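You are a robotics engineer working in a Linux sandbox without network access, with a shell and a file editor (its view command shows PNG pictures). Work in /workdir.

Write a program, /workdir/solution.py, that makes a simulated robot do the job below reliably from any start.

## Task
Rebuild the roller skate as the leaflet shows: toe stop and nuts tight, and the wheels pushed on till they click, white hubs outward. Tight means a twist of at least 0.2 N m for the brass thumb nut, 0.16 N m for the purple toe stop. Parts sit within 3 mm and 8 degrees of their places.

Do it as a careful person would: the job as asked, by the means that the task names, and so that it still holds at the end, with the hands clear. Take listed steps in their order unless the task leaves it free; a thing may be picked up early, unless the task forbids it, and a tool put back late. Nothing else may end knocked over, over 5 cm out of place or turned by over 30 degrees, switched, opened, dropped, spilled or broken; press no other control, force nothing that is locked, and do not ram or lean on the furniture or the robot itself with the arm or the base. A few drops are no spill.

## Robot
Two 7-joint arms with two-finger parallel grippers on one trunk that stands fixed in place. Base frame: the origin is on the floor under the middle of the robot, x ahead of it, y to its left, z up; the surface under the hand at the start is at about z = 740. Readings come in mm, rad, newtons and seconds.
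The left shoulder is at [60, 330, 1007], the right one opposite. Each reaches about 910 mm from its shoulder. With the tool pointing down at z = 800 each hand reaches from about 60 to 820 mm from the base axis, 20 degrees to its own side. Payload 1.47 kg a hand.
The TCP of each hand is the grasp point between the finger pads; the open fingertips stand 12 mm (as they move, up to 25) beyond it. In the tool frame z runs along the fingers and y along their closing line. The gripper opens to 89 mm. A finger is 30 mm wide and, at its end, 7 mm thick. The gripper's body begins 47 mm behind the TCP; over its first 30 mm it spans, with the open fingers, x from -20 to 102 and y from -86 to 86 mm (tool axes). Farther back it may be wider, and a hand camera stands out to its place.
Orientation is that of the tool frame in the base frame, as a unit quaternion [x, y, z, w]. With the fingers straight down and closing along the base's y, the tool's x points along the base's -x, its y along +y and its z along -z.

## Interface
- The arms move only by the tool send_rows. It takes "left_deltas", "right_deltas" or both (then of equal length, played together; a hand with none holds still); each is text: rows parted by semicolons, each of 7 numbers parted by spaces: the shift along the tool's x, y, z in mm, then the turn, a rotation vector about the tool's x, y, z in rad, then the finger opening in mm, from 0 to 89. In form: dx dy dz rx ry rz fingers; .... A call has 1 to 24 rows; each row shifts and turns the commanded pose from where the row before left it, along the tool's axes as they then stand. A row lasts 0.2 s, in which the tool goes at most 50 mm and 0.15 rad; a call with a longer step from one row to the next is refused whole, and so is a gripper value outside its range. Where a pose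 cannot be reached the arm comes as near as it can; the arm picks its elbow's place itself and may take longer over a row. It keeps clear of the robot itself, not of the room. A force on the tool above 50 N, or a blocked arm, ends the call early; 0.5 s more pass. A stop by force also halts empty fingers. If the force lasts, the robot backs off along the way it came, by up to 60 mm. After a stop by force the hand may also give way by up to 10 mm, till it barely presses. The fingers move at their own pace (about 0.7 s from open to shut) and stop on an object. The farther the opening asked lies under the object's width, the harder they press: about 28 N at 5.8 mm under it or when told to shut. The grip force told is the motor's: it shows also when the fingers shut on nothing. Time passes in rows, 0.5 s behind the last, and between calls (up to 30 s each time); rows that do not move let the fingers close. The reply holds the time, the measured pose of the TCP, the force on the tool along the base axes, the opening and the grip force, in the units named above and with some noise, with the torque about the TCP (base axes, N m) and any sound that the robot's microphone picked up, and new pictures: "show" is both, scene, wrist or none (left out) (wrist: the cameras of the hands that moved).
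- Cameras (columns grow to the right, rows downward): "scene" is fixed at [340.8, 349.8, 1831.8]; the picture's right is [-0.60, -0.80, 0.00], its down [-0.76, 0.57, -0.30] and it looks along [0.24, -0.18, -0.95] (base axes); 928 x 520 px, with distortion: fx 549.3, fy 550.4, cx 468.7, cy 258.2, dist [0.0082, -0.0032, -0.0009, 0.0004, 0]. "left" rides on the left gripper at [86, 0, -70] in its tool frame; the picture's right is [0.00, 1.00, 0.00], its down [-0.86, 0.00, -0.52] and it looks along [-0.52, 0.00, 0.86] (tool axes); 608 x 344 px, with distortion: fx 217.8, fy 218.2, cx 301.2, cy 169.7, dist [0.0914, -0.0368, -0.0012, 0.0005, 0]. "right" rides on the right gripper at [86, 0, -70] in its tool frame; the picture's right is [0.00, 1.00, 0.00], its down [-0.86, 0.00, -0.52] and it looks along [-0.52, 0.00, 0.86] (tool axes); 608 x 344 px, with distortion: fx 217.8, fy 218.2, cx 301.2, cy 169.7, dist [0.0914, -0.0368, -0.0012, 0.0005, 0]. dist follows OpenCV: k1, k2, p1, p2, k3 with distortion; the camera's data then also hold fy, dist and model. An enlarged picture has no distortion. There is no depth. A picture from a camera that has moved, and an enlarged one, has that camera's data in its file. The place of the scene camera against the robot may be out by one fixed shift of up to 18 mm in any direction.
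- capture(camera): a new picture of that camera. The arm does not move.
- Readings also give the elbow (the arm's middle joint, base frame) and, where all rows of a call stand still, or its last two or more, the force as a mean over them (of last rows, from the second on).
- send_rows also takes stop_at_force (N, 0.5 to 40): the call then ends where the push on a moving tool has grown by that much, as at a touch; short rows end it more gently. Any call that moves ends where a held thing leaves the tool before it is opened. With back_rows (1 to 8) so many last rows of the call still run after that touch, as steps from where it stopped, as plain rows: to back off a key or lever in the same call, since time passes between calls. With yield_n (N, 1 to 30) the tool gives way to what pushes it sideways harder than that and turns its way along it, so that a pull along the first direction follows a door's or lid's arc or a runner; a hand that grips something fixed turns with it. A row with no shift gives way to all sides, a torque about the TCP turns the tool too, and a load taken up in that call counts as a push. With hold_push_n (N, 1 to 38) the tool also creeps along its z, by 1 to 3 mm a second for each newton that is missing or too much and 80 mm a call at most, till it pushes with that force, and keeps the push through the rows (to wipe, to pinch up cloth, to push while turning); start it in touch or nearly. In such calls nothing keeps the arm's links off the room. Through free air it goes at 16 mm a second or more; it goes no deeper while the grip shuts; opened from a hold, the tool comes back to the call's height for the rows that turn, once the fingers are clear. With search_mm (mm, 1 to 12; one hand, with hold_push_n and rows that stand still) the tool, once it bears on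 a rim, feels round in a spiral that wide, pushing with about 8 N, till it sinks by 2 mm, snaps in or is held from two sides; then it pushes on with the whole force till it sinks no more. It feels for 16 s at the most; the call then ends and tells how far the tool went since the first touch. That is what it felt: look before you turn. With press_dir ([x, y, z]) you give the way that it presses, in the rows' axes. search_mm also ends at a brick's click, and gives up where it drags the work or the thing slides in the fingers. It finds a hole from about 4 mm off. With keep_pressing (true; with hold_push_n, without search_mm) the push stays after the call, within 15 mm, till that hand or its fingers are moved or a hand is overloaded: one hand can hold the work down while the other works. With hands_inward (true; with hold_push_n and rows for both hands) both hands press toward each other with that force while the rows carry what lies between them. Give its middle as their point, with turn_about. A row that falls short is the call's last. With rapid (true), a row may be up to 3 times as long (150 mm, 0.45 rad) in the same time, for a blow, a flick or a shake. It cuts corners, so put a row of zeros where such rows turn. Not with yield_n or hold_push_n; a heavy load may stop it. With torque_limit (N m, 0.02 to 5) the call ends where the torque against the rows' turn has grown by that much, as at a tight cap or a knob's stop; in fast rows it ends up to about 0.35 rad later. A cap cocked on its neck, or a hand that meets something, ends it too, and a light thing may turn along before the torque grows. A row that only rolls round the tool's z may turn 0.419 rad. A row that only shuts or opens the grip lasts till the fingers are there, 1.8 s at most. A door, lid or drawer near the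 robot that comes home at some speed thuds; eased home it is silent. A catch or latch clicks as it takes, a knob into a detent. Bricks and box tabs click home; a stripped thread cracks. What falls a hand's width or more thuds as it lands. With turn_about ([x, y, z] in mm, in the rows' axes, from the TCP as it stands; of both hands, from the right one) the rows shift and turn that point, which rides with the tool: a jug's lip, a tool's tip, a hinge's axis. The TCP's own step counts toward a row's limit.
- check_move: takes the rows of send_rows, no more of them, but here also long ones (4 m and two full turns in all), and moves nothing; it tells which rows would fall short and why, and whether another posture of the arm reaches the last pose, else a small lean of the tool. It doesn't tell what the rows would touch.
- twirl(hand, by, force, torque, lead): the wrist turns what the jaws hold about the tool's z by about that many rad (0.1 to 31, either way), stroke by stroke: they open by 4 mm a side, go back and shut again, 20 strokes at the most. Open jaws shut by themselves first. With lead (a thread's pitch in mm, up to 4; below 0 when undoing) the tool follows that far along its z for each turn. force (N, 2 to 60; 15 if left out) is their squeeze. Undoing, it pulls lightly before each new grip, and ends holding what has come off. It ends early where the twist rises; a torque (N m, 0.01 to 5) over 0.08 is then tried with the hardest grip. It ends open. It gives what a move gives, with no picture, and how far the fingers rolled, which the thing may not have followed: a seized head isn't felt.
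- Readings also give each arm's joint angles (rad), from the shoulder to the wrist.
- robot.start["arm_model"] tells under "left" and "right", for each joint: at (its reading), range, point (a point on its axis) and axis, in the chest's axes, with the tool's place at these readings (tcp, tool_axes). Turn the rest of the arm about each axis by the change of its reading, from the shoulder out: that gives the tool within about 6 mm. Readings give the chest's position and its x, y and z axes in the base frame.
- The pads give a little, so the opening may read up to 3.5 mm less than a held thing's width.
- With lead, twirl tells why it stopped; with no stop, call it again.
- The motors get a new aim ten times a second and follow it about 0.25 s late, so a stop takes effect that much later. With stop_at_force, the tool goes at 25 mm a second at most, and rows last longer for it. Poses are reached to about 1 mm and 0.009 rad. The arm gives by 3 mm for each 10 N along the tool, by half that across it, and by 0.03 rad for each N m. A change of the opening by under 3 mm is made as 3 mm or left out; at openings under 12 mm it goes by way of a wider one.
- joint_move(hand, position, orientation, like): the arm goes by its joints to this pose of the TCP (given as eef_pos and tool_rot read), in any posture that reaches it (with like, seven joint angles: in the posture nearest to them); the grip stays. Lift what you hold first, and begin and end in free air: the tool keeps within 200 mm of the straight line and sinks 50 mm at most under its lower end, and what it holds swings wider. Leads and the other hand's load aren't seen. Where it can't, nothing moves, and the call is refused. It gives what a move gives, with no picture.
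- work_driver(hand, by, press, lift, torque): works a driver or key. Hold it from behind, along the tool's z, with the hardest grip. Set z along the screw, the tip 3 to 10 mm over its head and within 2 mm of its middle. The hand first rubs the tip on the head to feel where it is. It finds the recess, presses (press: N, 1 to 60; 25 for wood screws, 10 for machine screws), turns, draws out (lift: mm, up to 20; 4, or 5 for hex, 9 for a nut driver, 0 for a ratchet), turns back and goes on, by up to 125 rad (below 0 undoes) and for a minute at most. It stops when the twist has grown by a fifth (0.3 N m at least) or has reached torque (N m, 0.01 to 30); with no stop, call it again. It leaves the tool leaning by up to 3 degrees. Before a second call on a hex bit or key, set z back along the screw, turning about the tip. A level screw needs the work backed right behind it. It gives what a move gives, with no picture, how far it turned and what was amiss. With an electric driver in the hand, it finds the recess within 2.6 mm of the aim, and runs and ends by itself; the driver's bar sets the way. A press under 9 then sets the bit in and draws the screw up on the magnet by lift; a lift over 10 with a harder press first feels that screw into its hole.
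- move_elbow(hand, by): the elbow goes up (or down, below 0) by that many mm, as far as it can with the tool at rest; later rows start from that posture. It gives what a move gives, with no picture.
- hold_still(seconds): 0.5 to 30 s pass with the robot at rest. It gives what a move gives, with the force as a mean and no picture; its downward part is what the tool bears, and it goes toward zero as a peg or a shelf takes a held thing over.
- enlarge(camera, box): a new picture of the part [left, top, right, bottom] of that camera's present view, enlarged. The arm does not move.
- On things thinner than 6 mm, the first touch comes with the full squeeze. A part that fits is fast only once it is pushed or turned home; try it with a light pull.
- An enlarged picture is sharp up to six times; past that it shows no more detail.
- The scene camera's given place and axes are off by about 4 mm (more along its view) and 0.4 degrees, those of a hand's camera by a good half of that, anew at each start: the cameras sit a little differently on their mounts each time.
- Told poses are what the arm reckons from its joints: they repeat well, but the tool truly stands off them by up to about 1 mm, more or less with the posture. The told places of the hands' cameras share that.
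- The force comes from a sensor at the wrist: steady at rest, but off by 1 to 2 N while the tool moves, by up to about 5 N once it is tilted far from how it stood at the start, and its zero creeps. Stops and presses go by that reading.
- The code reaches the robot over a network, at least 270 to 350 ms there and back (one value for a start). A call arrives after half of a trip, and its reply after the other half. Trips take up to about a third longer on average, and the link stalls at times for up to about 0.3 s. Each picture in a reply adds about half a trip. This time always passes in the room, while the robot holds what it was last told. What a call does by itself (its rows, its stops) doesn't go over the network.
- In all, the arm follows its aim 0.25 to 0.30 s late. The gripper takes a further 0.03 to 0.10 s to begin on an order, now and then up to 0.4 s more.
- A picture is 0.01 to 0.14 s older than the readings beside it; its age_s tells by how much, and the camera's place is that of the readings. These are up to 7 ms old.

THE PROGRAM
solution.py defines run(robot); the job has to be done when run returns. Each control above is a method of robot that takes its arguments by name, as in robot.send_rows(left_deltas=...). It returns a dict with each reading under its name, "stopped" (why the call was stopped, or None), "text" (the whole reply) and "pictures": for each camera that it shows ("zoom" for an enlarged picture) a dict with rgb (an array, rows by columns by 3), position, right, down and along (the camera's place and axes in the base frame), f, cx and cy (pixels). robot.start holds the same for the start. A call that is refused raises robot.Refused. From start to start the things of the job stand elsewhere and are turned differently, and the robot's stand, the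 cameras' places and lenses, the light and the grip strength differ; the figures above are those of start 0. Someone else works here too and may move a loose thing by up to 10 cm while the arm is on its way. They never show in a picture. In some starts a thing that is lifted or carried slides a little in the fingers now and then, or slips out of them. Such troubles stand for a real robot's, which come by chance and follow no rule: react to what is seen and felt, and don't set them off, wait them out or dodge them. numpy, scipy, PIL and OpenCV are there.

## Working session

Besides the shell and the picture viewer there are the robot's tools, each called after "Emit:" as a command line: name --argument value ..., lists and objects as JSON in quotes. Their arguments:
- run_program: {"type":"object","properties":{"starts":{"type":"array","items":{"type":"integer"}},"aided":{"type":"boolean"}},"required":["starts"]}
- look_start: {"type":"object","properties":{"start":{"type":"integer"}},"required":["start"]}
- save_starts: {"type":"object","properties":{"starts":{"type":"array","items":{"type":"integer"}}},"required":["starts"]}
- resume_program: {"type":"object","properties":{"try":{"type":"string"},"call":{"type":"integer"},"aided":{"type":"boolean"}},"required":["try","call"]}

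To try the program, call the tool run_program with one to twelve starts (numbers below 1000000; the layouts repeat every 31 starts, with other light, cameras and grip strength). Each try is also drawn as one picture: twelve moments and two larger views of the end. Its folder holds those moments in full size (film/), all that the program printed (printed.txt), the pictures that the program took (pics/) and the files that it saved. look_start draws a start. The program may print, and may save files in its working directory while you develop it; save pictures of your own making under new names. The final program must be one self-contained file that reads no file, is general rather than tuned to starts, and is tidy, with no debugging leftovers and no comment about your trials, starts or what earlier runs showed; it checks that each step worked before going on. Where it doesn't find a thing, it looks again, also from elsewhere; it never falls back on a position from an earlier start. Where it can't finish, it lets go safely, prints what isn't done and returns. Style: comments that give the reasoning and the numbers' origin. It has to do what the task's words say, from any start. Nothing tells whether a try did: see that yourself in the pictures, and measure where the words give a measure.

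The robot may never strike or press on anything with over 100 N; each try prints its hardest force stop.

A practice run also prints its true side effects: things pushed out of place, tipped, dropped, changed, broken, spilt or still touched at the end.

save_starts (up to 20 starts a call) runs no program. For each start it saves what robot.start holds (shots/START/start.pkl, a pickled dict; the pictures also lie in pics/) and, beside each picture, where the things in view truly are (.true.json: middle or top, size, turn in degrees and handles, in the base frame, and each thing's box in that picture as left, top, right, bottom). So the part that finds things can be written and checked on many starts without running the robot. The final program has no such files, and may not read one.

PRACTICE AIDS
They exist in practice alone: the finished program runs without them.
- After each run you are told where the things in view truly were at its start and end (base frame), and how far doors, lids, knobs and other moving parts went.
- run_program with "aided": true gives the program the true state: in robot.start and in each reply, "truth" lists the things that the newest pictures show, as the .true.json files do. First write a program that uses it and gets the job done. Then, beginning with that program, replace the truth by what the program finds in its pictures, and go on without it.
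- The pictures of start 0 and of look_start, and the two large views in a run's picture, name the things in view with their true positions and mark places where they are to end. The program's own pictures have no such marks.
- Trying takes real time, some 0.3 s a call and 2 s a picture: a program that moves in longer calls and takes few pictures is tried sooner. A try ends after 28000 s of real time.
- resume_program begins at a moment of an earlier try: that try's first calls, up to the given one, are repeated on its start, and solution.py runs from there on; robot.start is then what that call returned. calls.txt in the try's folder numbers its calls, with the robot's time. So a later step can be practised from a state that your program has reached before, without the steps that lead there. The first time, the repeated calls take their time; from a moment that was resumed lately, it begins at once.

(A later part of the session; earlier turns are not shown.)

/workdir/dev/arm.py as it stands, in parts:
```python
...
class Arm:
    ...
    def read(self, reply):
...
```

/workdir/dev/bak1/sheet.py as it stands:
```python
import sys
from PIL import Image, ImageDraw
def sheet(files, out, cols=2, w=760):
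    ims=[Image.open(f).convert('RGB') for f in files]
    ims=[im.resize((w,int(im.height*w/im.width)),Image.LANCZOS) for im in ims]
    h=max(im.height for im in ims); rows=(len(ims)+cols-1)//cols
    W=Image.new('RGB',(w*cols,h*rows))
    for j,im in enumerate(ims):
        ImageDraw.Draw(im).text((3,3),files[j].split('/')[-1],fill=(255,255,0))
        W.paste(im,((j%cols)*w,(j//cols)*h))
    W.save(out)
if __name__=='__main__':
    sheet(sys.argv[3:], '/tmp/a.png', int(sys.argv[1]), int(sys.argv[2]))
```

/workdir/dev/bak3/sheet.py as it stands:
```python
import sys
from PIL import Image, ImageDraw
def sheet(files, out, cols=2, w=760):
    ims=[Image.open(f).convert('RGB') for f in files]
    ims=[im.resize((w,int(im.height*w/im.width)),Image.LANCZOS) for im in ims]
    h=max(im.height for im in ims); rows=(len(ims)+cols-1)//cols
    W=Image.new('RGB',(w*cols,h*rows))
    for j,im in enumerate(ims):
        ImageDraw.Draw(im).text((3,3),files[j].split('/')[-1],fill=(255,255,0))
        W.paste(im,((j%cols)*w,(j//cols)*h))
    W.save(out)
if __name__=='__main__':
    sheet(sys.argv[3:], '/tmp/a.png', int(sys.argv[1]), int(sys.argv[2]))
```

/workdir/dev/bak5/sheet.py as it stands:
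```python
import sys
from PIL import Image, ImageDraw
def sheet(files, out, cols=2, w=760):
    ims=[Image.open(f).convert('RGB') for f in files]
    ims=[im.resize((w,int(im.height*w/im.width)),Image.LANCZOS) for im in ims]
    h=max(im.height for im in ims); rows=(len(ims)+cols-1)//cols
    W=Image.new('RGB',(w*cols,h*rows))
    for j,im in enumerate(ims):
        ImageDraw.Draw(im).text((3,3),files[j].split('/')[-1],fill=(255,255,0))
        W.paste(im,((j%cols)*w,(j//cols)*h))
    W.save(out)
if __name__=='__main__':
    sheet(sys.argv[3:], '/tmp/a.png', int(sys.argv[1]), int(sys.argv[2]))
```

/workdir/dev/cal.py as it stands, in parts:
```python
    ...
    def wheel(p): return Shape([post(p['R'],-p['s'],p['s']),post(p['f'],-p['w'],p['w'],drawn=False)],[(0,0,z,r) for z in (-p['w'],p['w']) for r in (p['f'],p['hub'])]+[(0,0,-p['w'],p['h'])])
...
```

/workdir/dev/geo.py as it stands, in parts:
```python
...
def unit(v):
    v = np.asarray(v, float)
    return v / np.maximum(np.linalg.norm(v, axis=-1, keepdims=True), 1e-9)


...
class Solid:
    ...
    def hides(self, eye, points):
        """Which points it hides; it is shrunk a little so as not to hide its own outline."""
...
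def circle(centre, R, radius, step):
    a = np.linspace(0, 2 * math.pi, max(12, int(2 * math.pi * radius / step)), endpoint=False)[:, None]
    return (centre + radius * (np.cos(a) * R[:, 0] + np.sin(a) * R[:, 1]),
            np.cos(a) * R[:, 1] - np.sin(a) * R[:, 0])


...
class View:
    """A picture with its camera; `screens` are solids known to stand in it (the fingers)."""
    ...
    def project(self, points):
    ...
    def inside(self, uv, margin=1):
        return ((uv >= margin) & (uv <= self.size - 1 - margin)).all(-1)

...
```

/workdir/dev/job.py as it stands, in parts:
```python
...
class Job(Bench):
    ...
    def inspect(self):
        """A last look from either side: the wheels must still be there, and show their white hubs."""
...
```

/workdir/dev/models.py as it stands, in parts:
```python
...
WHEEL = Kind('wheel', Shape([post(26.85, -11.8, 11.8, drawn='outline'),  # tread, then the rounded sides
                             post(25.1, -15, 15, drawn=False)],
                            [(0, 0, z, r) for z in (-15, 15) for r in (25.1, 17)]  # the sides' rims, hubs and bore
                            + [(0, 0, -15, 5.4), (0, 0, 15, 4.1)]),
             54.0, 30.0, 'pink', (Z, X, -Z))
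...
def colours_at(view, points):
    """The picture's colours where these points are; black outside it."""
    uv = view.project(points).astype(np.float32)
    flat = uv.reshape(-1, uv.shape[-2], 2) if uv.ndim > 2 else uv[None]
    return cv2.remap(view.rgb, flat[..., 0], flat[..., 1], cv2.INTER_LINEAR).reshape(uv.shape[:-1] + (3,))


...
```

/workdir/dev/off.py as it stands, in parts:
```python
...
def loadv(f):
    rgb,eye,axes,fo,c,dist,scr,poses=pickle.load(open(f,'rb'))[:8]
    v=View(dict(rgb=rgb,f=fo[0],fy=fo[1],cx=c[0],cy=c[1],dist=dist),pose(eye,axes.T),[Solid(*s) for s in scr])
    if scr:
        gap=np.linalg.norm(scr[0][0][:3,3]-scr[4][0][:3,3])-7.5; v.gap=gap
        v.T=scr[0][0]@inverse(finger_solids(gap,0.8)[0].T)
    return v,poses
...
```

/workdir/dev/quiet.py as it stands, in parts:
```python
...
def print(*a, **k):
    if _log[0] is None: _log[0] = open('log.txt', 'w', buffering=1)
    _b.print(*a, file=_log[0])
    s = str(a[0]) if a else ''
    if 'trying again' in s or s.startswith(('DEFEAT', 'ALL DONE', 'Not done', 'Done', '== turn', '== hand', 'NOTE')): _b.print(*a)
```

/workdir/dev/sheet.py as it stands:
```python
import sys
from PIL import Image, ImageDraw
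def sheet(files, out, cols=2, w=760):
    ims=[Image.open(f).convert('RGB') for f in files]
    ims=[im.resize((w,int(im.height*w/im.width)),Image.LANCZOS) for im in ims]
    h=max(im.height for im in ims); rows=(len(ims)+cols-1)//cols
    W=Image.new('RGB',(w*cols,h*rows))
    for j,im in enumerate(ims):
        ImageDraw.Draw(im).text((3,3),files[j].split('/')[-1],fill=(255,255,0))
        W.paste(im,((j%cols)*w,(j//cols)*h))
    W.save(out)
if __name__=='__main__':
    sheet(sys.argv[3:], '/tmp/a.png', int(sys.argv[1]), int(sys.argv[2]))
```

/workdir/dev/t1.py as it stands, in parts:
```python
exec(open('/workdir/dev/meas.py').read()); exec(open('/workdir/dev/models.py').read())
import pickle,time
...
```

```bash
cd /workdir/dev; python3 sheet.py 2 640 ../runs/055_start93/pics/020_zoom.png ../runs/055_start93/f067_inspect.jpg ../runs/055_start93/f064_pick_wheel.jpg ../runs/055_start93/f065_sight_front_left_wheel.jpg; cp /tmp/a.png /tmp/a93.png; grep -h '^  hub' ../runs/*/log.txt | sed 's/[][]/ /g' | awk '{printf "%.2f\n", $5/$7}' | sort -n | uniq -c | awk '{printf "%s:%s ", $2, $1}'
```

```text
0.17:1 0.20:1 0.22:1 0.25:1 0.26:1 0.27:1 0.29:1 0.37:1 0.59:1 0.68:2 0.69:1 0.71:2 0.72:1 0.73:1 0.74:4 0.75:2 0.76:2 0.77:5 0.78:1 0.79:7 0.80:7 0.81:4 0.82:7 0.83:3 0.84:1 0.85:7 0.86:7 0.87:5 0.88:8 0.89:14 0.90:18 0.91:17 0.92:15 0.93:9 0.94:10 0.95:19 0.96:13 0.97:16 0.98:9 0.99:12 1.00:37 1.01:16 1.02:20 1.03:20 1.04:13 1.05:13 1.06:4 1.07:4 1.08:1 1.09:3 1.10:1 1.11:1 1.16:1 2.29:1 
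```

View /tmp/a93.png

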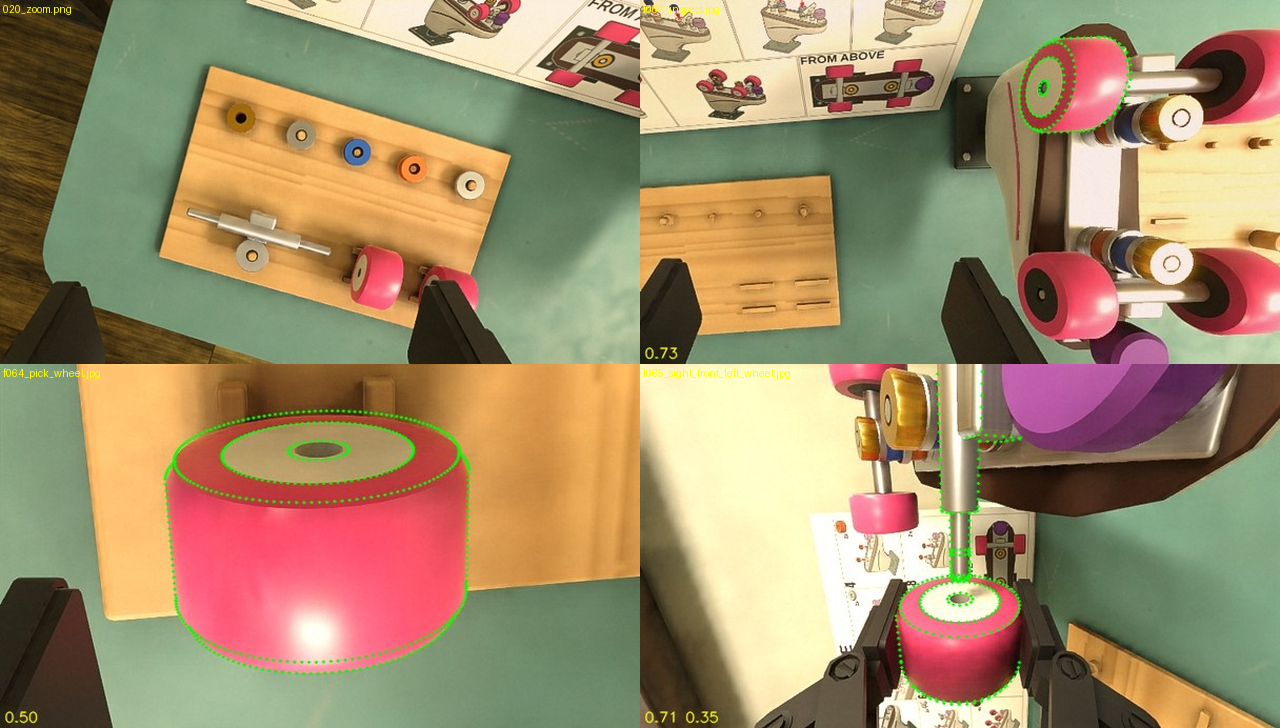

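```bash
cd /workdir/dev; cat geo.py
```

```text
import collections
import contextlib
import functools
import itertools
import math
import operator

import cv2
import numpy as np
from scipy.optimize import linear_sum_assignment
from scipy.spatial import cKDTree
from scipy.spatial.transform import Rotation

X, Y, Z = np.eye(3)
rad = math.radians
first = operator.itemgetter(0)
FIXED = 1e-4  # the leeway of a shift or turn that a fit must leave alone
LEANING = (3, 3, 3, 0.2, 0.2, 0.2)  # and the leeways of a part that may lie anyhow


# ---------------------------------------------------------------- geometry
# A pose is a 4 x 4 matrix; lengths are mm, angles rad.

def unit(v):
    v = np.asarray(v, float)
    return v / np.maximum(np.linalg.norm(v, axis=-1, keepdims=True), 1e-9)


def spin(rotvec):
    return cv2.Rodrigues(np.asarray(rotvec, float))[0]


def rotvec_of(R):
    return Rotation.from_matrix(R).as_rotvec()


def pose(p=(0, 0, 0), R=None):
    T = np.eye(4)
    T[:3, 3] = p
    if R is not None:
        T[:3, :3] = R
    return T


def inverse(T):
    return pose(-T[:3, :3].T @ T[:3, 3], T[:3, :3].T)


def apply(T, points):
    return np.asarray(points, float) @ T[:3, :3].T + T[:3, 3]


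def shifted(T, by):
    return pose(T[:3, 3] + by, T[:3, :3])


def turned(T, rotvec, about):
    """The pose T after a turn about an axis through the point `about`."""
    R = spin(rotvec)
    return pose(about + R @ (T[:3, 3] - about), R @ T[:3, :3])


def frame(axis):
    """Some rotation whose z is `axis`."""
    z = unit(axis)
    y = unit(np.cross(z, X if abs(z[0]) < 0.9 else -Z))
    return np.c_[np.cross(y, z), y, z]


def bearing(v):
    return math.atan2(v[1], v[0])


class Solid:
    """A box, or a cylinder along its own z, by its pose and half sizes.

    A cylinder may have a `bore` of some radius, or a `taper` by which it narrows downward (mm a mm).
    Both count in pictures, not for distances. `drawn` tells whether it shows edges: True, False or 'outline'.
    """

    def __init__(self, T, half, is_round, drawn=True, taper=0.0, bore=0.0):
        self.T, self.half, self.is_round = T, np.array(half, float), is_round
        self.drawn, self.taper, self.bore = drawn, taper, bore

    def moved(self, T):
        return Solid(T @ self.T, self.half, self.is_round, self.drawn, self.taper, self.bore)

    def radius(self, z):
        return self.half[0] - self.taper * (self.half[2] - z)

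    def local(self, points):
        return (points - self.T[:3, 3]) @ self.T[:3, :3]

    def distance(self, points):
        q = np.abs(self.local(points))
        if self.is_round:
            q = np.stack([np.hypot(q[..., 0], q[..., 1]), q[..., 2]], -1) - self.half[1:]
        else:
            q = q - self.half
        return np.linalg.norm(np.maximum(q, 0), axis=-1) + np.minimum(q.max(-1), 0)

    def hides(self, eye, points):
        """Which points it hides; it is shrunk a little so as not to hide its own outline."""
        o, d, half = self.local(eye), self.local(points) - self.local(eye), self.half - 0.15
        d[np.abs(d) < 1e-9] = 1e-9
        a, b = (-half - o) / d, (half - o) / d
        enter, leave = np.minimum(a, b).max(1), np.maximum(a, b).min(1)
        if self.is_round:
            dd = d[:, 0] ** 2 + d[:, 1] ** 2
            mid = -(d[:, :2] @ o[:2]) / dd
            chord = np.sqrt(np.maximum(mid ** 2 - (o[:2] @ o[:2] - half[0] ** 2) / dd, 0))
            enter, leave = np.maximum(enter, mid - chord), np.minimum(leave, mid + chord)
        hit = (enter < leave) & (enter < 1) & (leave > 0)
        if self.taper or self.bore:
            x, y, z = (o + np.linspace(enter, np.minimum(leave, 1), 9 if self.taper else 2)[..., None] * d).T
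            out = np.hypot(x, y)
            hit &= (out < self.radius(z) - 0.15 if self.taper else out > self.bore + 0.15).any(1)
        return hit

    def edges(self, eye, step):
        """Its rims and outline as seen from `eye`: a list of (points, tangents)."""
        c, R, h = self.T[:3, 3], self.T[:3, :3], self.half
        if self.is_round:
            ends = [(c + z * R[:, 2], self.radius(z)) for z in (-h[2], h[2])]
            found = [circle(end, R, radius, step) for end, radius in ends]
            e = self.local(eye)
            if self.drawn == 'outline':  # a rounded rim shows only where the surface turns away
                points, tangents = found[int(e[2] > 0)]
                away = (np.cross(tangents, R[:, 2]) * (eye - points)).sum(1) < 0
                found[int(e[2] > 0)] = points[away], tangents[away]
            cosine = self.radius(e[2]) / max(math.hypot(e[0], e[1]), 1e-9)
            if abs(cosine) < 0.95:
                for a in (bearing(e) - math.acos(cosine), bearing(e) + math.acos(cosine)):
                    out = R[:, 0] * math.cos(a) + R[:, 1] * math.sin(a)
                    found.append(line(*(end + radius * out for end, radius in ends), step))
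            return found
        arms = (R * h).T
        return [line(mid - arms[i], mid + arms[i], step) for i in range(3)
                for mid in (c + s * arms[i - 1] + t * arms[i - 2] for s in (-1, 1) for t in (-1, 1))]


def rod(radius, start, end, drawn=True):
    start, end = np.array(start, float), np.array(end, float)
    return Solid(pose((start + end) / 2, frame(end - start)),
                 [radius, radius, np.linalg.norm(end - start) / 2], True, drawn)


def post(radius, z0, z1, x=0.0, y=0.0, drawn=True, **options):
    return Solid(pose((x, y, (z0 + z1) / 2)), [radius, radius, (z1 - z0) / 2], True, drawn, **options)


def box(xs, ys, zs, drawn=True):
    spans = np.array([xs, ys, zs], float)
    return Solid(pose(spans.mean(1)), np.abs(spans[:, 1] - spans[:, 0]) / 2, False, drawn)


def circle(centre, R, radius, step):
    a = np.linspace(0, 2 * math.pi, max(12, int(2 * math.pi * radius / step)), endpoint=False)[:, None]
    return (centre + radius * (np.cos(a) * R[:, 0] + np.sin(a) * R[:, 1]),
            np.cos(a) * R[:, 1] - np.sin(a) * R[:, 0])


def line(a, b, step):
    n = max(1, int(np.linalg.norm(b - a) / step))
    return a + (np.arange(n)[:, None] + 0.5) / n * (b - a), np.tile(unit(b - a), (n, 1))


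def skin(solids, step):
    """Points spread over the surfaces of solids, their edges included."""
    points = []
    for s in solids:
        axes = [np.linspace(-h, h, max(2, math.ceil(2 * h / step) + 1)) for h in s.half]
        grid = np.stack(np.meshgrid(*axes), -1).reshape(-1, 3)
        grid = grid[(np.abs(grid) > s.half - 1e-6).any(1)]
        if s.is_round:  # squeeze the square section into a round one
            grid[:, :2] = unit(grid[:, :2]) * np.abs(grid[:, :2]).max(1, keepdims=True)
        points.append(apply(s.T, grid))
    return np.concatenate(points)


class Shape:
    """A thing's solids, and level circles (x, y, z, radius) on them: holes, hubs, chamfers."""

    def __init__(self, solids, circles=()):
        self.solids, self.circles = list(solids), list(circles)

    def placed(self, T):
        return [s.moved(T) for s in self.solids]

    def edges(self, T, eye, step, screens=()):
        """Points and tangents of the edges that `eye` sees with the thing at T, past the solids `screens`."""
        solids = self.placed(T)
        found = [e for s in solids if s.drawn for e in s.edges(eye, step)]
        found += [circle(apply(T, c[:3]), T[:3, :3], c[3], step) for c in self.circles]
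        points, tangents = (np.concatenate(part) for part in zip(*found))
        seen = np.ones(len(points), bool)
        for s in solids + list(screens):
            seen &= ~s.hides(eye, points)
        return points[seen], tangents[seen]


# ---------------------------------------------------------------- pictures

def camera_of(picture):
    """The told pose of a picture's camera: x to the right, y down, z along the view."""
    return pose(picture['position'], spin(rotvec_of(np.c_[picture['right'], picture['down'], picture['along']])))


class View:
    """A picture with its camera; `screens` are solids known to stand in it (the fingers)."""

    def __init__(self, picture, camera=None, screens=()):
        camera = camera_of(picture) if camera is None else camera
        self.rgb, self.eye, self.axes = np.asarray(picture['rgb']), camera[:3, 3], camera[:3, :3].T
        self.f = np.array([picture['f'], picture.get('fy', picture['f'])])
        self.centre = np.array([picture['cx'], picture['cy']])
        self.dist = np.array(picture.get('dist', np.zeros(5)), float)
        self.size = np.array(self.rgb.shape[1::-1])
        self.screens = list(screens)

    def project(self, points):
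        v = (np.asarray(points, float) - self.eye) @ self.axes.T
        depth = np.maximum(v[..., 2], 1.0)
        x, y = v[..., 0] / depth, v[..., 1] / depth
        k1, k2, p1, p2, _ = self.dist
        r2 = np.minimum(x * x + y * y, 3.0)  # the lens model folds back beyond the picture's corners
        k = 1 + k1 * r2 + k2 * r2 * r2
        u = np.stack([x * k + 2 * p1 * x * y + p2 * (r2 + 2 * x * x),
                      y * k + 2 * p2 * x * y + p1 * (r2 + 2 * y * y)], -1)
        return u * self.f + self.centre

    def inside(self, uv, margin=1):
        return ((uv >= margin) & (uv <= self.size - 1 - margin)).all(-1)

    def ray(self, uv):
        aim = (np.asarray(uv, float) - self.centre) / self.f
        v = aim.copy()
        for _ in range(12):  # undo the distortion by iteration
            d = np.concatenate([v, np.ones(v.shape[:-1] + (1,))], -1) @ self.axes
            v = v + aim - (self.project(self.eye + 100 * d) - self.centre) / self.f
        return unit(d)

    def on_level(self, uv, z):
        d = self.ray(uv)
        return self.eye + d * (z - self.eye[2]) / np.minimum(d[..., 2:], -1e-3)

    def pixel_size(self, point):
        return max((point - self.eye) @ self.axes[2], 20.0) / self.f[0]

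    def slopes(self):
        """Each colour's slope along columns and rows, in units of the picture's own grain."""
        image = cv2.GaussianBlur(np.log(self.rgb.astype(np.float32) + 30), (0, 0), 0.9)
        gx, gy = cv2.Sobel(image, -1, 1, 0), cv2.Sobel(image, -1, 0, 1)
        grain = np.float32(np.clip(np.percentile(np.sqrt((gx ** 2 + gy ** 2).sum(2)), 35), 0.03, 0.09))
        return gx / grain, gy / grain

    def directions(self):
        """The direction of the edge at each pixel, as a vector at twice its angle: an edge has no front or back."""
        gx, gy = self.slopes
        xx, yy, xy = (gx * gx).sum(2), (gy * gy).sum(2), (gx * gy).sum(2)
        return cv2.GaussianBlur(np.dstack([xx - yy, 2 * xy]) / (xx + yy + 4)[..., None], (0, 0), 1.2)

    def outline(self, shape, T, screens=(), spacing=3.0):
        """The shape's visible edges: their points in space and in the picture, and their normals there."""
        step = spacing * self.pixel_size(T[:3, 3])
        points, tangents = shape.edges(T, self.eye, step, self.screens + list(screens))
        uv = self.project(points)
        along = unit(self.project(points + 0.05 * tangents) - uv)
        return points, uv, np.c_[-along[:, 1], along[:, 0]]

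    def edge_peaks(self, uv, normals, reach):
        """Where edges cross each normal within `reach` pixels, and how clear they are (0 to 1)."""
        offsets = np.arange(-reach - 1, reach + 1.1, 0.5)
        at = (uv[:, None] + offsets[:, None] * normals[:, None]).astype(np.float32)
        gx, gy = (cv2.remap(g, at[..., 0], at[..., 1], cv2.INTER_LINEAR) for g in self.slopes)
        nx, ny = normals[:, 0, None, None], normals[:, 1, None, None]
        across = np.linalg.norm(gx * nx + gy * ny, axis=2)
        lengthwise = np.linalg.norm(gx * ny - gy * nx, axis=2)
        before, here, after = across[:, :-4], across[:, 2:-2], across[:, 4:]
        peak = (here >= across[:, 1:-3]) & (here > across[:, 3:-1])
        between = np.clip((after - before) / np.maximum(2 * (2 * here - before - after), 1e-6), -0.5, 0.5)
        excess = np.maximum(here - 1.5 * lengthwise[:, 2:-2] - 0.7, 0)
        return offsets[2:-2] + between, peak * excess / (excess + 1.5)


def edge_misfits(view, shape, T, screens, reach):
    """For each edge point of the shape, the likeliest edge of the picture within `reach` pixels.

    Returns the points, their normals, the edges' offsets, how clear they are, and each point's share:
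    points that fall together in the picture count as one, so that no pose gains by lining up its rims.
    """
    points, uv, normals = view.outline(shape, T, screens)
    keep = view.inside(uv, 3)
    points, uv, normals = points[keep], uv[keep], normals[keep]
    if not len(points):
        return points, normals, np.zeros(0), np.zeros(0), np.zeros(0)
    offsets, clear = view.edge_peaks(uv, normals, math.ceil(reach))
    weights = clear * np.exp(-2 * (offsets / reach) ** 2)
    best = np.arange(len(uv)), weights.argmax(1)
    shares = 1 / cKDTree(uv).query_ball_point(uv, 2.4, return_length=True)
    return points, normals, offsets[best], weights[best], shares


def fit(shape, guess, views, leeway, screens=(), pull=8.0, axes=None):
    """Pulls the shape's edges onto those of the pictures and returns its pose.

    leeway: how far the guess may be off, as three shifts and three turns along `axes` (else the base's).
    pull: from how many pixels away an edge draws at first.
    """
    basis = np.kron(np.eye(2), np.eye(3) if axes is None else axes)
    stiffness = basis @ np.diag(1 / np.square(leeway)) @ basis.T
    T = guess
    for reach in np.r_[np.geomspace(pull, 2.5, 6), 2.5, 2.5]:
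        lhs = stiffness.copy()
        rhs = -stiffness @ np.r_[T[:3, 3] - guess[:3, 3], rotvec_of(T[:3, :3] @ guess[:3, :3].T)]
        for view in views:
            points, normals, offsets, weights, shares = edge_misfits(view, shape, T, screens, reach)
            uv = view.project(points)
            push = np.stack([((view.project(points + 0.01 * a) - uv) * normals).sum(1) / 0.01 for a in (X, Y, Z)], 1)
            J = np.c_[push, np.cross(points - T[:3, 3], push)]
            weights = weights * shares / 8  # neighbouring points share their errors
            lhs += J.T @ (J * weights[:, None])
            rhs += J.T @ (weights * offsets)
        step = np.linalg.solve(lhs, rhs)
        T = shifted(turned(T, step[3:], T[:3, 3]), step[:3])
    return T


def best_fit(shape, guesses, views, leeway, screens=(), **options):
    """The best of the fits from several guesses, as (support, pose). Support is 0 for no edge in place, 1 for all."""
    best, most = (0.0, None), -np.inf
    for guess in guesses:
        T = fit(shape, guess, views, leeway, screens, **options)
        weights, shares = np.concatenate([edge_misfits(view, shape, T, screens, 2.5)[3:] for view in views], 1)
        evidence = (weights - 0.25) @ shares  # the sum, so that a pose gains nothing by showing fewer edges
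        if evidence > most:
            best, most = (float(weights @ shares / max(shares.sum(), 40)), T), evidence
    return best


def search(shape, guess, view, reach, screens=(), across=Z, count=1):
    """Slides the shape's outline over the picture, up to `reach` mm; returns the best (score, pose) pairs.

    The poses are shifted in the plane whose normal is `across`. Edges score by their direction alone,
    so that clutter averages out and faint steel edges count like strong ones.
    """
    _, uv, normals = view.outline(shape, guess, screens, 2.0)
    if len(uv) < 12:
        return []
    span = int(min(reach / view.pixel_size(guess[:3, 3]), 400)) + 1
    low = np.floor(uv.min(0)).astype(int)
    size = np.ceil(uv.max(0)).astype(int) - low + 1
    if size.max() > 1500:
        return []
    template = np.zeros((size[1], size[0], 2), np.float32)
    cells = np.rint(uv - low).astype(int)
    np.add.at(template, (cells[:, 1], cells[:, 0]),
              np.c_[normals[:, 0] ** 2 - normals[:, 1] ** 2, 2 * normals[:, 0] * normals[:, 1]] / len(uv))
    move = np.float32([[1, 0, span - low[0]], [0, 1, span - low[1]]])
    scores = cv2.matchTemplate(cv2.warpAffine(view.directions, move, tuple(int(n) for n in size + 2 * span)),
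                               template, cv2.TM_CCORR)
    found, middle = [], view.project(guess[:3, 3])
    for _ in range(count):
        _, score, _, at = cv2.minMaxLoc(scores)
        d = view.ray(middle + at - span)
        found.append((score, pose(view.eye + d * ((guess[:3, 3] - view.eye) @ across) / (d @ across), guess[:3, :3])))
        cv2.circle(scores, at, max(3, int(3 / view.pixel_size(guess[:3, 3]))), -1.0, -1)
    return found


def recognise(shape, guesses, views, reach, leeway, count=1, wanted=lambda T: True, across=Z, **options):
    """The best fit among the `wanted` poses that searches in the first view turn up, as (support, pose)."""
    found = [f for G in guesses for f in search(shape, G, views[0], reach, across=across, count=count)]
    likeliest = itertools.islice((T for _, T in sorted(found, key=lambda f: -f[0]) if wanted(T)), 12)
    # A thing's outline changes with its place in the picture, so search once more from close by.
    guesses = [G for T in likeliest for _, G in search(shape, T, views[0], 6, across=across)]
    return best_fit(shape, guesses, views, leeway, **options)
```

```bash
cd /workdir/dev; cat arm.py; ls ../runs/055_start99/f*.jpg | sed -n 28,42p; python3 sheet.py 2 560 $(ls ../runs/055_start99/f*stray2*.jpg | sed -n 3,4p); cp /tmp/a.png /tmp/a99.png
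```

```text
# ---------------------------------------------------------------- the arms

OUT_OF_REACH = 'out of reach'  # the reply's words for a row that fell short


class Trouble(Exception):
    """A step that did not work out, but may be tried again."""


class Defeat(Exception):
    """What ends the job."""


class Chain:
    """An arm's joints as robot.start gives them. It works on whole stacks of postures at once."""

    def __init__(self, start, name):
        model = start['arm_model'][name]
        chest = pose(start['chest position'], np.transpose(start['chest axes']))
        self.rest = np.array(model['at'])
        self.low, self.high = np.transpose(model['range'])
        self.points = apply(chest, model['point'])
        self.axes = unit(np.array(model['axis']) @ chest[:3, :3].T)
        self.tool = chest @ pose(model['tcp'], spin(rotvec_of(np.transpose(model['tool_axes']))))
        self.shoulder = self.points[0]
        self.length = np.linalg.norm(self.points[[3, 4]] - self.points[[1, 3]], axis=1).sum()

    def forward(self, q):
        """The tool's poses, and each joint's point and axis."""
        T, points, axes = np.tile(np.eye(4), (len(q), 1, 1)), [], []
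        for point, axis, angles in zip(self.points, self.axes, (q - self.rest).T):
            points.append(T[:, :3, :3] @ point + T[:, :3, 3])
            axes.append(T[:, :3, :3] @ axis)
            link = np.tile(np.eye(4), (len(q), 1, 1))
            link[:, :3, :3] = Rotation.from_rotvec(angles[:, None] * axis).as_matrix()
            link[:, :3, 3] = point - link[:, :3, :3] @ point
            T = T @ link
        return T @ self.tool, np.stack(points, 1), np.stack(axes, 1)

    def solve(self, targets):
        """Elbow-up postures for these tool poses, and by how many mm each misses."""
        out = targets[:, :3, 3] - 200 * targets[:, :3, 2] - self.shoulder
        q = np.tile([0, 0.2, 0, 1.6, 0, 1.0, 0], (len(targets), 1))
        q[:, 0] = np.arctan2(out[:, 1], out[:, 0]) * np.sign(self.axes[0, 2])
        T, _, axes = self.forward(q)
        between = T[:, :3, :3].transpose(0, 2, 1) @ targets[:, :3, :3]
        roll = np.arctan2(between[:, 1, 0] - between[:, 0, 1], between[:, 0, 0] + between[:, 1, 1])
        q[:, 6] = roll * np.sign(axes[0, 6] @ T[0, :3, 2])
        for pull in np.r_[np.full(22, 0.15), np.zeros(8)]:
            T, points, axes = self.forward(q)
            error = np.c_[(targets[:, :3, 3] - T[:, :3, 3]) / 300,
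                          rotvec_of(targets[:, :3, :3] @ T[:, :3, :3].transpose(0, 2, 1))]
            Jt = np.concatenate([np.cross(axes, T[:, None, :3, 3] - points) / 300, axes], 2)
            J = Jt.transpose(0, 2, 1)
            untwist = -pull * q * (0, 0, 1, 0, 1, 0, 0)  # the spare freedom keeps upper arm and forearm untwisted
            rest = error[..., None] - J @ untwist[..., None]
            step = untwist + (Jt @ np.linalg.solve(J @ Jt + 2e-3 * np.eye(6), rest))[..., 0]
            step *= np.minimum(1, 0.4 / np.maximum(np.abs(step).max(1, keepdims=True), 1e-9))
            q = np.clip(q + step, self.low, self.high)
        return q, 300 * np.linalg.norm(error, axis=1)


class Arm:
    """One arm with its gripper and camera. T is the measured pose of the tool, `aim` the commanded one."""

    def __init__(self, robot, name):
        self.robot, self.name = robot, name
        self.chain = Chain(robot.start, name)
        self.clicks = 0
        self.read(robot.start)
        self.aim, self.opening = self.T, OPEN
        self.lens = robot.start['pictures'][name]
        self.mount = self.told_mount = inverse(self.T) @ camera_of(self.lens)

    def read(self, reply):
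        own = {key[len(self.name) + 1:]: value for key, value in reply.items() if key.startswith(self.name)}
        self.T = pose(own['eef_pos'], Rotation.from_quat(own['tool_rot']).as_matrix())
        self.joints, self.gap = np.array(own['joint angles']), own['finger_gap']
        self.force, self.torque = np.array(own['wrist_force']), np.array(own['torque'])
        self.stopped = reply['stopped'] or (OUT_OF_REACH if OUT_OF_REACH in reply['text'] else None)
        self.clicks += any(text.startswith('heard') and ('snap' in text or 'click' in text)
                           for text in reply['text'].splitlines())
        trace(self, reply)  #D

    def send(self, rows, **options):
        text = '; '.join(' '.join(f'{n:.4f}' for n in (*row, self.opening)) for row in rows)
        self.read(self.robot.send_rows(**{f'{self.name}_deltas': text}, **options))

    def move(self, *poses, step=40.0, turn=0.13, rest=True, **options):
        """Commands the tool through these poses in straight lines; returns why it stopped early, if it did."""
        rows, aim = [], self.aim
        for begin, end in zip((aim,) + poses, poses):
            shift, rotvec = end[:3, 3] - begin[:3, 3], rotvec_of(end[:3, :3] @ begin[:3, :3].T)
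            n = max(1, math.ceil(max(np.linalg.norm(shift) / step, np.linalg.norm(rotvec) / turn)))
            for k in range(1, n + 1):
                row = inverse(aim) @ pose(begin[:3, 3] + shift * k / n, spin(rotvec * k / n) @ begin[:3, :3])
                # The robot rounds rows to 0.1 mm; rounding here lets the next row make up for it.
                rows.append(np.r_[row[:3, 3].round(1), rotvec_of(row[:3, :3]).round(4)])
                aim = aim @ pose(rows[-1][:3], spin(rows[-1][3:]))
        if rest and (np.linalg.norm(rows[-1][:3]) > 12 or np.linalg.norm(rows[-1][3:]) > 0.15):
            rows += [np.zeros(6)] * 2  # after a fast row the arm needs 0.9 s to come to rest
        for k in range(0, len(rows), 24):
            self.send(rows[k:k + 24], **options)
            if self.stopped:
                break
        self.aim = self.T if self.stopped else aim
        return self.stopped

    def press(self, direction, rows, **options):
        """Goes along `direction`, at 3 mm a row, till it pushes with 6 N; eases off and returns where it got."""
        free = self.force
        self.send([np.zeros(6)] * rows, hold_push_n=6, press_dir=(direction @ self.T[:3, :3]).tolist(), **options)
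        reached = self.T
        self.ease(free)
        return reached

    def ease(self, free):
        """Gives way till the force reads as it did in free air, so that the hand won't spring when it lets go."""
        for _ in range(5):
            self.aim, load = self.T, self.force - free
            if np.linalg.norm(load) < 2.5:
                return
            self.move(shifted(self.aim, 0.4 * load), rest=False)
        self.aim = self.T

    def swing(self, T):
        """Goes by the joints, which also untwists the arm."""
        like = self.chain.solve(T[None])[0][0]
        try:
            self.read(self.robot.joint_move(hand=self.name, position=T[:3, 3].tolist(), like=like.tolist(),
                                            orientation=Rotation.from_matrix(T[:3, :3]).as_quat().tolist()))
            self.aim = self.T if self.stopped else T
        except self.robot.Refused as refusal:
            print('REFUSED', refusal)  #D
            self.move(T)  # both ends are high up, so the straight way is free too

    def fingers(self, opening):
        self.opening = opening
        self.send([np.zeros(6)])

    def view_from(self, T, picture=None):
        """The hand's camera with the tool at T; without a picture it serves to tell what would be seen."""
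        return View(picture or self.lens, T @ self.mount, [s.moved(T) for s in finger_solids(self.gap, 0.8)])

    def look(self, points=None):
        """A new picture of the hand's camera, enlarged so as just to hold these points if any are given."""
        if points is None:
            picture = self.robot.capture(camera=self.name)['pictures'][self.name]
        else:
            picture = enlarged(self.robot, self.name, self.view_from(self.T), points)
        self.T = camera_of(picture) @ inverse(self.told_mount)  # the arm creeps by up to 1 mm after a move
        return self.view_from(self.T, picture)

    def find_camera(self):
        """The camera sits a few mm off its told place; its own fingertips, which are known, show by how much."""
        self.fingers(44)
        shape, tip = pads_shape(self.gap), fingertip(self.gap)
        view = self.look(apply(self.T, [(x, y, tip + z) for x in (-19, 19) for y in (-35, 35) for z in (-20, 5)]))
        view.screens, along = [], view.axes[2]
        starts = [T for depth in range(-6, 7, 3)
                  for _, T in search(shape, shifted(self.T, depth * along), view, 7, across=along)]
        score, T = best_fit(shape, starts, [view], (3, 3, 3, FIXED, FIXED, FIXED), pull=10)
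        print('calib', self.name, round(score, 2), (self.T[:3, 3] - T[:3, 3]) @ self.T[:3, :3]); save_fit('pads', view, [(shape, T)])  #D
        if score > 0.35:
            self.mount = inverse(T) @ self.T @ self.mount
        return score > 0.35


def enlarged(robot, camera, view, points):
    uv = view.project(points)
    low, high = uv.min(0), uv.max(0)
    half = view.size / 2 * np.clip(((high - low) / view.size).max(), 1 / 6, 1)  # sharp up to six times
    middle = np.clip((low + high) / 2, half, view.size - half)
    corners = np.r_[middle - half, middle + half]
    return robot.enlarge(camera=camera, box=[int(n) for n in corners])['pictures']['zoom']


def around(point, radius):
    """The corners of an octahedron: enough to frame a ball in a picture."""
    return point + radius * np.r_[np.eye(3), -np.eye(3)]
../runs/055_start99/f028_seated_rear_truck.jpg
../runs/055_start99/f029_pick_truck.jpg
../runs/055_start99/f030_wide_truck.jpg
../runs/055_start99/f031_stray_truck.jpg
../runs/055_start99/f032_stray2_truck.jpg
../runs/055_start99/f033_stray2_truck.jpg
../runs/055_start99/f034_pick_truck.jpg
../runs/055_start99/f035_wide_truck.jpg
../runs/055_start99/f036_stray_truck.jpg
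../runs/055_start99/f037_stray2_truck.jpg
../runs/055_start99/f038_stray2_truck.jpg
../runs/055_start99/f039_stray_truck.jpg
../runs/055_start99/f040_stray2_truck.jpg
../runs/055_start99/f041_stray2_truck.jpg
../runs/055_start99/f042_wide_truck.jpg
```

View /tmp/a99.png

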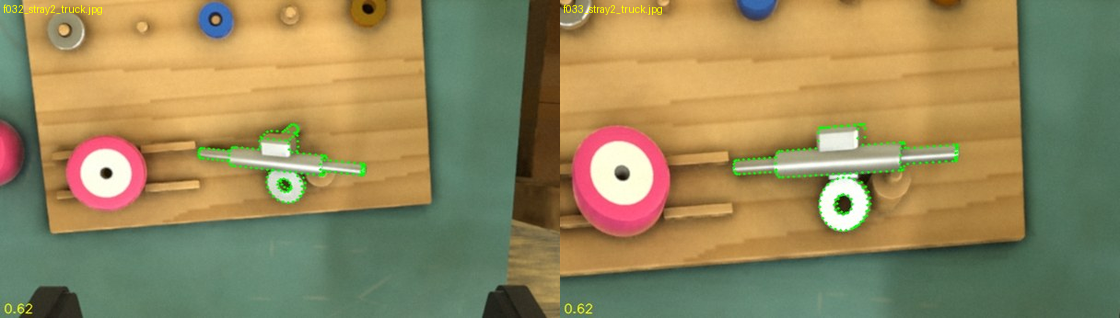

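```bash
cd /workdir/dev; mkdir -p bak9; cp geo.py models.py arm.py plan.py job.py run.py head.py bak9/; cat off.py; cat dbg.py | head -50; cat > t55.py <<'EOF'
# hub colours in the pick / sight pictures of earlier runs
import glob, json, re, sys
exec(open('geo.py').read()); exec(open('models.py').read().replace('#D', ''))
from PIL import Image
from multiprocessing import Pool
def load(p):
    d = json.load(open(p[:-4] + '.json')); d['rgb'] = np.array(Image.open(p).convert('RGB')); return View(d)
print(json.load(open('../runs/055_start93/pics/020_zoom.json')).keys())
EOF
python3 t55.py; nproc
```

```text
import sys,glob,json,re,time
from PIL import Image
src=''.join(open(f'/workdir/dev/{n}.py').read() for n in 'geo models arm plan job dbg stub harness'.split()); exec(src)
m=open('/workdir/dev/meas.py').read(); exec(m[m.index('def pic'):m.index('def tool_axes')]); exec(m[m.index('def pfit'):])
class R: Refused=Exception
def loadv(f):
    rgb,eye,axes,fo,c,dist,scr,poses=pickle.load(open(f,'rb'))[:8]
    v=View(dict(rgb=rgb,f=fo[0],fy=fo[1],cx=c[0],cy=c[1],dist=dist),pose(eye,axes.T),[Solid(*s) for s in scr])
    if scr:
        gap=np.linalg.norm(scr[0][0][:3,3]-scr[4][0][:3,3])-7.5; v.gap=gap
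        v.T=scr[0][0]@inverse(finger_solids(gap,0.8)[0].T)
    return v,poses
def kind_of(f):
    return [k for k in KINDS.values() if k.name.replace(' ','_') in f][0]


import pickle, os, time as _time
np.set_printoptions(precision=2, suppress=True, linewidth=200)
TRACE = [True]
_n = [0]
_seen = set()
def trace(arm, reply):
    if not TRACE[0] or not hasattr(arm, 'aim'): return
    import inspect
    names = [f.function for f in inspect.stack(0)[2:6]]
    names = [n for n in names if n not in ('send', 'run', '<module>')][:3]
    extra = [l for l in reply['text'].split('\n') if not l.startswith(('left_', 'right_', 'time', 'chest', 'left joints allow', 'right joints allow'))]
    print(f"{reply['time']:.1f} {arm.name[0]} {'<'.join(names)} p{arm.T[:3,3].round(1)} F{arm.force} M{arm.torque} g{arm.gap} q{' '.join('%.1f' % v for v in arm.joints)}", *extra)
def save_fit(name, view, items, note=''):
    im = view.rgb.copy()
    for it in items:
        _, uv, n = view.outline(it[0], it[1], it[2] if len(it) > 2 else (), spacing=6)
        for u in uv[view.inside(uv)]:
            cv2.circle(im, tuple(int(round(a * 16)) for a in u), 14, (0, 255, 0), -1, cv2.LINE_AA, 4)
    cv2.putText(im, note, (4, im.shape[0] - 6), 0, 0.45, (255, 255, 0), 1, cv2.LINE_AA)
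    _n[0] += 1
    pickle.dump((view.rgb, view.eye, view.axes, view.f, view.centre, view.dist, [(s.T, s.half, s.is_round) for s in view.screens], [it[1] for it in items]), open(f'v{_n[0]:03d}_{name}.pkl'.replace(' ', '_'), 'wb'))
    cv2.imwrite(f'f{_n[0]:03d}_{name}.jpg'.replace(' ', '_'), im[..., ::-1], [cv2.IMWRITE_JPEG_QUALITY, 88])
def deg(R): return np.degrees(rotvec_of(R[:3, :3]))
dict_keys(['position', 'right', 'down', 'along', 'f', 'cx', 'cy', 'age_s'])
2
```

```bash
cd /workdir/dev; cat > t55.py <<'EOF'
# hub colours in the pick / sight pictures of earlier runs
exec(open('/workdir/dev/off.py').read())
rows = []
for f in sorted(glob.glob('../runs/*/v*wheel.pkl') + glob.glob('../runs/*/v*inspect.pkl')):
    name = f.split('/')[-1][5:].split('_')[0].split('.')[0]
    if name not in ('pick', 'sight', 'inspect', 'stray2', 'seated'): continue
    try: view, poses = loadv(f)
    except Exception as e: continue
    if not poses or poses[0] is None: continue
    T = poses[0]
    side = math.copysign(1, (view.eye - T[:3, 3]) @ T[:3, 2])
    face = T[:3, 3] + side * WHEEL.height / 2 * T[:3, 2]
    rings = np.array([circle(face, T[:3, :3], r, r / 12)[0] for r in (12, 21)])
    seen = view.inside(view.project(rings)).all(0)
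    for s in view.screens: seen &= ~s.hides(view.eye, rings[0]) & ~s.hides(view.eye, rings[1])
    facing = side * unit(view.eye - face) @ T[:3, 2]
    if seen.sum() < 5: rows.append((name, side, facing, seen.sum(), 0, 0, 0, f)); continue
    hub, tyre = np.median(colours_at(view, rings[:, seen]), 1)
    rows.append((name, side, facing, seen.sum(), hub[1] / tyre[0], hub[0] / tyre[0], hub[1] / max(hub[0], 1), f))
pickle.dump(rows, open('/tmp/hub.pkl', 'wb'))
for name in ('pick', 'sight', 'inspect', 'stray2', 'seated'):
    for side in (1, -1):
        al = [r for r in rows if r[0] == name and r[1] == side]
        r = np.array([r[2:7] for r in al if r[2] > 0.2 and r[3] >= 20])
        print(name, side, len(al), 'usable', len(r))
        if len(r): print(np.percentile(r, [0, 1, 5, 50, 95, 99, 100], axis=0).T)
for r in rows:
    if r[2] > 0.2 and r[3] >= 20 and r[0] != 'stray2' and ((r[1] > 0 and r[4] < 0.65) or (r[1] < 0 and r[4] > 0.4)): print(r[0], r[1], np.array(r[2:7]), r[7])
EOF
python3 t55.py
```

```text
pick 1 10 usable 8
[[ 0.48  0.49  0.53  0.99  1.    1.    1.  ]
 [75.   75.   75.   75.   75.   75.   75.  ]
 [ 1.    1.    1.    1.03  1.05  1.05  1.05]
 [ 1.02  1.02  1.02  1.04  1.06  1.06  1.06]
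 [ 0.95  0.95  0.96  1.    1.    1.    1.  ]]
pick -1 165 usable 147
[[ 0.2   0.27  0.3   0.32  0.48  0.98  1.  ]
 [56.   75.   75.   75.   75.   75.   75.  ]
 [ 0.15  0.16  0.17  0.21  0.28  0.34  0.8 ]
 [ 0.18  0.19  0.2   0.26  0.35  0.69  1.03]
 [ 0.32  0.62  0.7   0.83  1.    1.07  1.21]]
sight 1 13 usable 13
[[ 0.22  0.27  0.48  0.99  1.    1.    1.  ]
 [75.   75.   75.   75.   75.   75.   75.  ]
 [ 0.93  0.94  0.97  1.11  1.2   1.23  1.23]
 [ 0.98  0.99  1.03  1.14  1.22  1.25  1.26]
 [ 0.93  0.93  0.94  0.97  0.99  0.99  0.99]]
sight -1 153 usable 148
[[ 0.27  0.27  0.29  0.5   0.7   0.92  0.95]
 [75.   75.   75.   75.   75.   75.   75.  ]
 [ 0.14  0.14  0.15  0.19  0.31  0.44  1.  ]
 [ 0.14  0.15  0.16  0.2   0.35  0.46  1.  ]
 [ 0.8   0.81  0.87  0.97  1.09  1.16  1.19]]
inspect 1 104 usable 102
[[ 0.51  0.51  0.52  0.55  0.57  0.59  0.59]
 [21.   24.01 31.   75.   75.   75.   75.  ]
 [ 0.2   0.87  0.9   1.    1.04  1.11  1.15]
 [ 0.25  0.94  1.    1.03  1.05  1.07  1.08]
 [ 0.82  0.86  0.89  0.96  1.03  1.08  1.09]]
inspect -1 0 usable 0
stray2 1 68 usable 57
[[ 0.25  0.26  0.31  0.93  1.    1.    1.  ]
 [75.   75.   75.   75.   75.   75.   75.  ]
 [ 0.68  0.78  0.98  1.02  1.11  2.3   2.31]
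 [ 0.9   0.95  1.    1.02  1.1   2.4   2.42]
 [ 0.76  0.81  0.95  1.    1.01  1.05  1.06]]
stray2 -1 24 usable 14
[[ 0.25  0.26  0.3   0.92  1.    1.    1.  ]
 [75.   75.   75.   75.   75.   75.   75.  ]
 [ 0.17  0.18  0.19  0.24  0.98  0.99  0.99]
 [ 0.19  0.2   0.21  0.26  1.01  1.02  1.02]
 [ 0.89  0.89  0.9   0.97  1.08  1.09  1.09]]
seated 1 11 usable 5
[[ 0.21  0.22  0.27  0.82  1.    1.    1.  ]
 [75.   75.   75.   75.   75.   75.   75.  ]
 [ 0.83  0.84  0.87  1.03  1.05  1.05  1.05]
 [ 0.96  0.97  0.99  1.08  1.1   1.1   1.1 ]
 [ 0.86  0.87  0.88  0.94  0.98  0.98  0.98]]
seated -1 146 usable 50
[[ 0.2   0.21  0.22  0.38  0.61  0.84  0.85]
 [75.   75.   75.   75.   75.   75.   75.  ]
 [ 0.16  0.16  0.17  0.24  0.37  0.69  0.95]
 [ 0.17  0.18  0.19  0.26  0.37  0.76  1.07]
 [ 0.79  0.81  0.83  0.91  1.03  1.05  1.05]]
sight -1.0 [ 0.3  75.    0.41  0.41  1.  ] ../runs/025_start19/v055_sight_rear_right_wheel.pkl
seated -1.0 [ 0.27 75.    0.41  0.44  0.93] ../runs/025_start5/v061_seated_rear_right_wheel.pkl
seated -1.0 [ 0.26 75.    0.4   0.4   1.  ] ../runs/025_start7/v058_seated_rear_right_wheel.pkl
sight -1.0 [ 0.28 75.    0.4   0.43  0.94] ../runs/032_start15/v055_sight_rear_right_wheel.pkl
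sight -1.0 [ 0.29 75.    0.43  0.39  1.09] ../runs/053_start44/v054_sight_rear_right_wheel.pkl
sight -1.0 [ 0.27 75.    0.46  0.48  0.95] ../runs/055_start93/v059_sight_rear_right_wheel.pkl
pick -1.0 [ 0.32 75.    0.8   0.95  0.84] ../runs/055_start93/v064_pick_wheel.pkl
sight -1.0 [ 0.49 75.    1.    1.    1.  ] ../runs/055_start93/v065_sight_front_left_wheel.pkl
seated -1.0 [ 0.24 75.    0.95  1.07  0.89] ../runs/055_start93/v066_seated_front_left_wheel.pkl
inspect 1.0 [ 0.52 51.    0.2   0.25  0.82] ../runs/055_start93/v068_inspect.pkl
```

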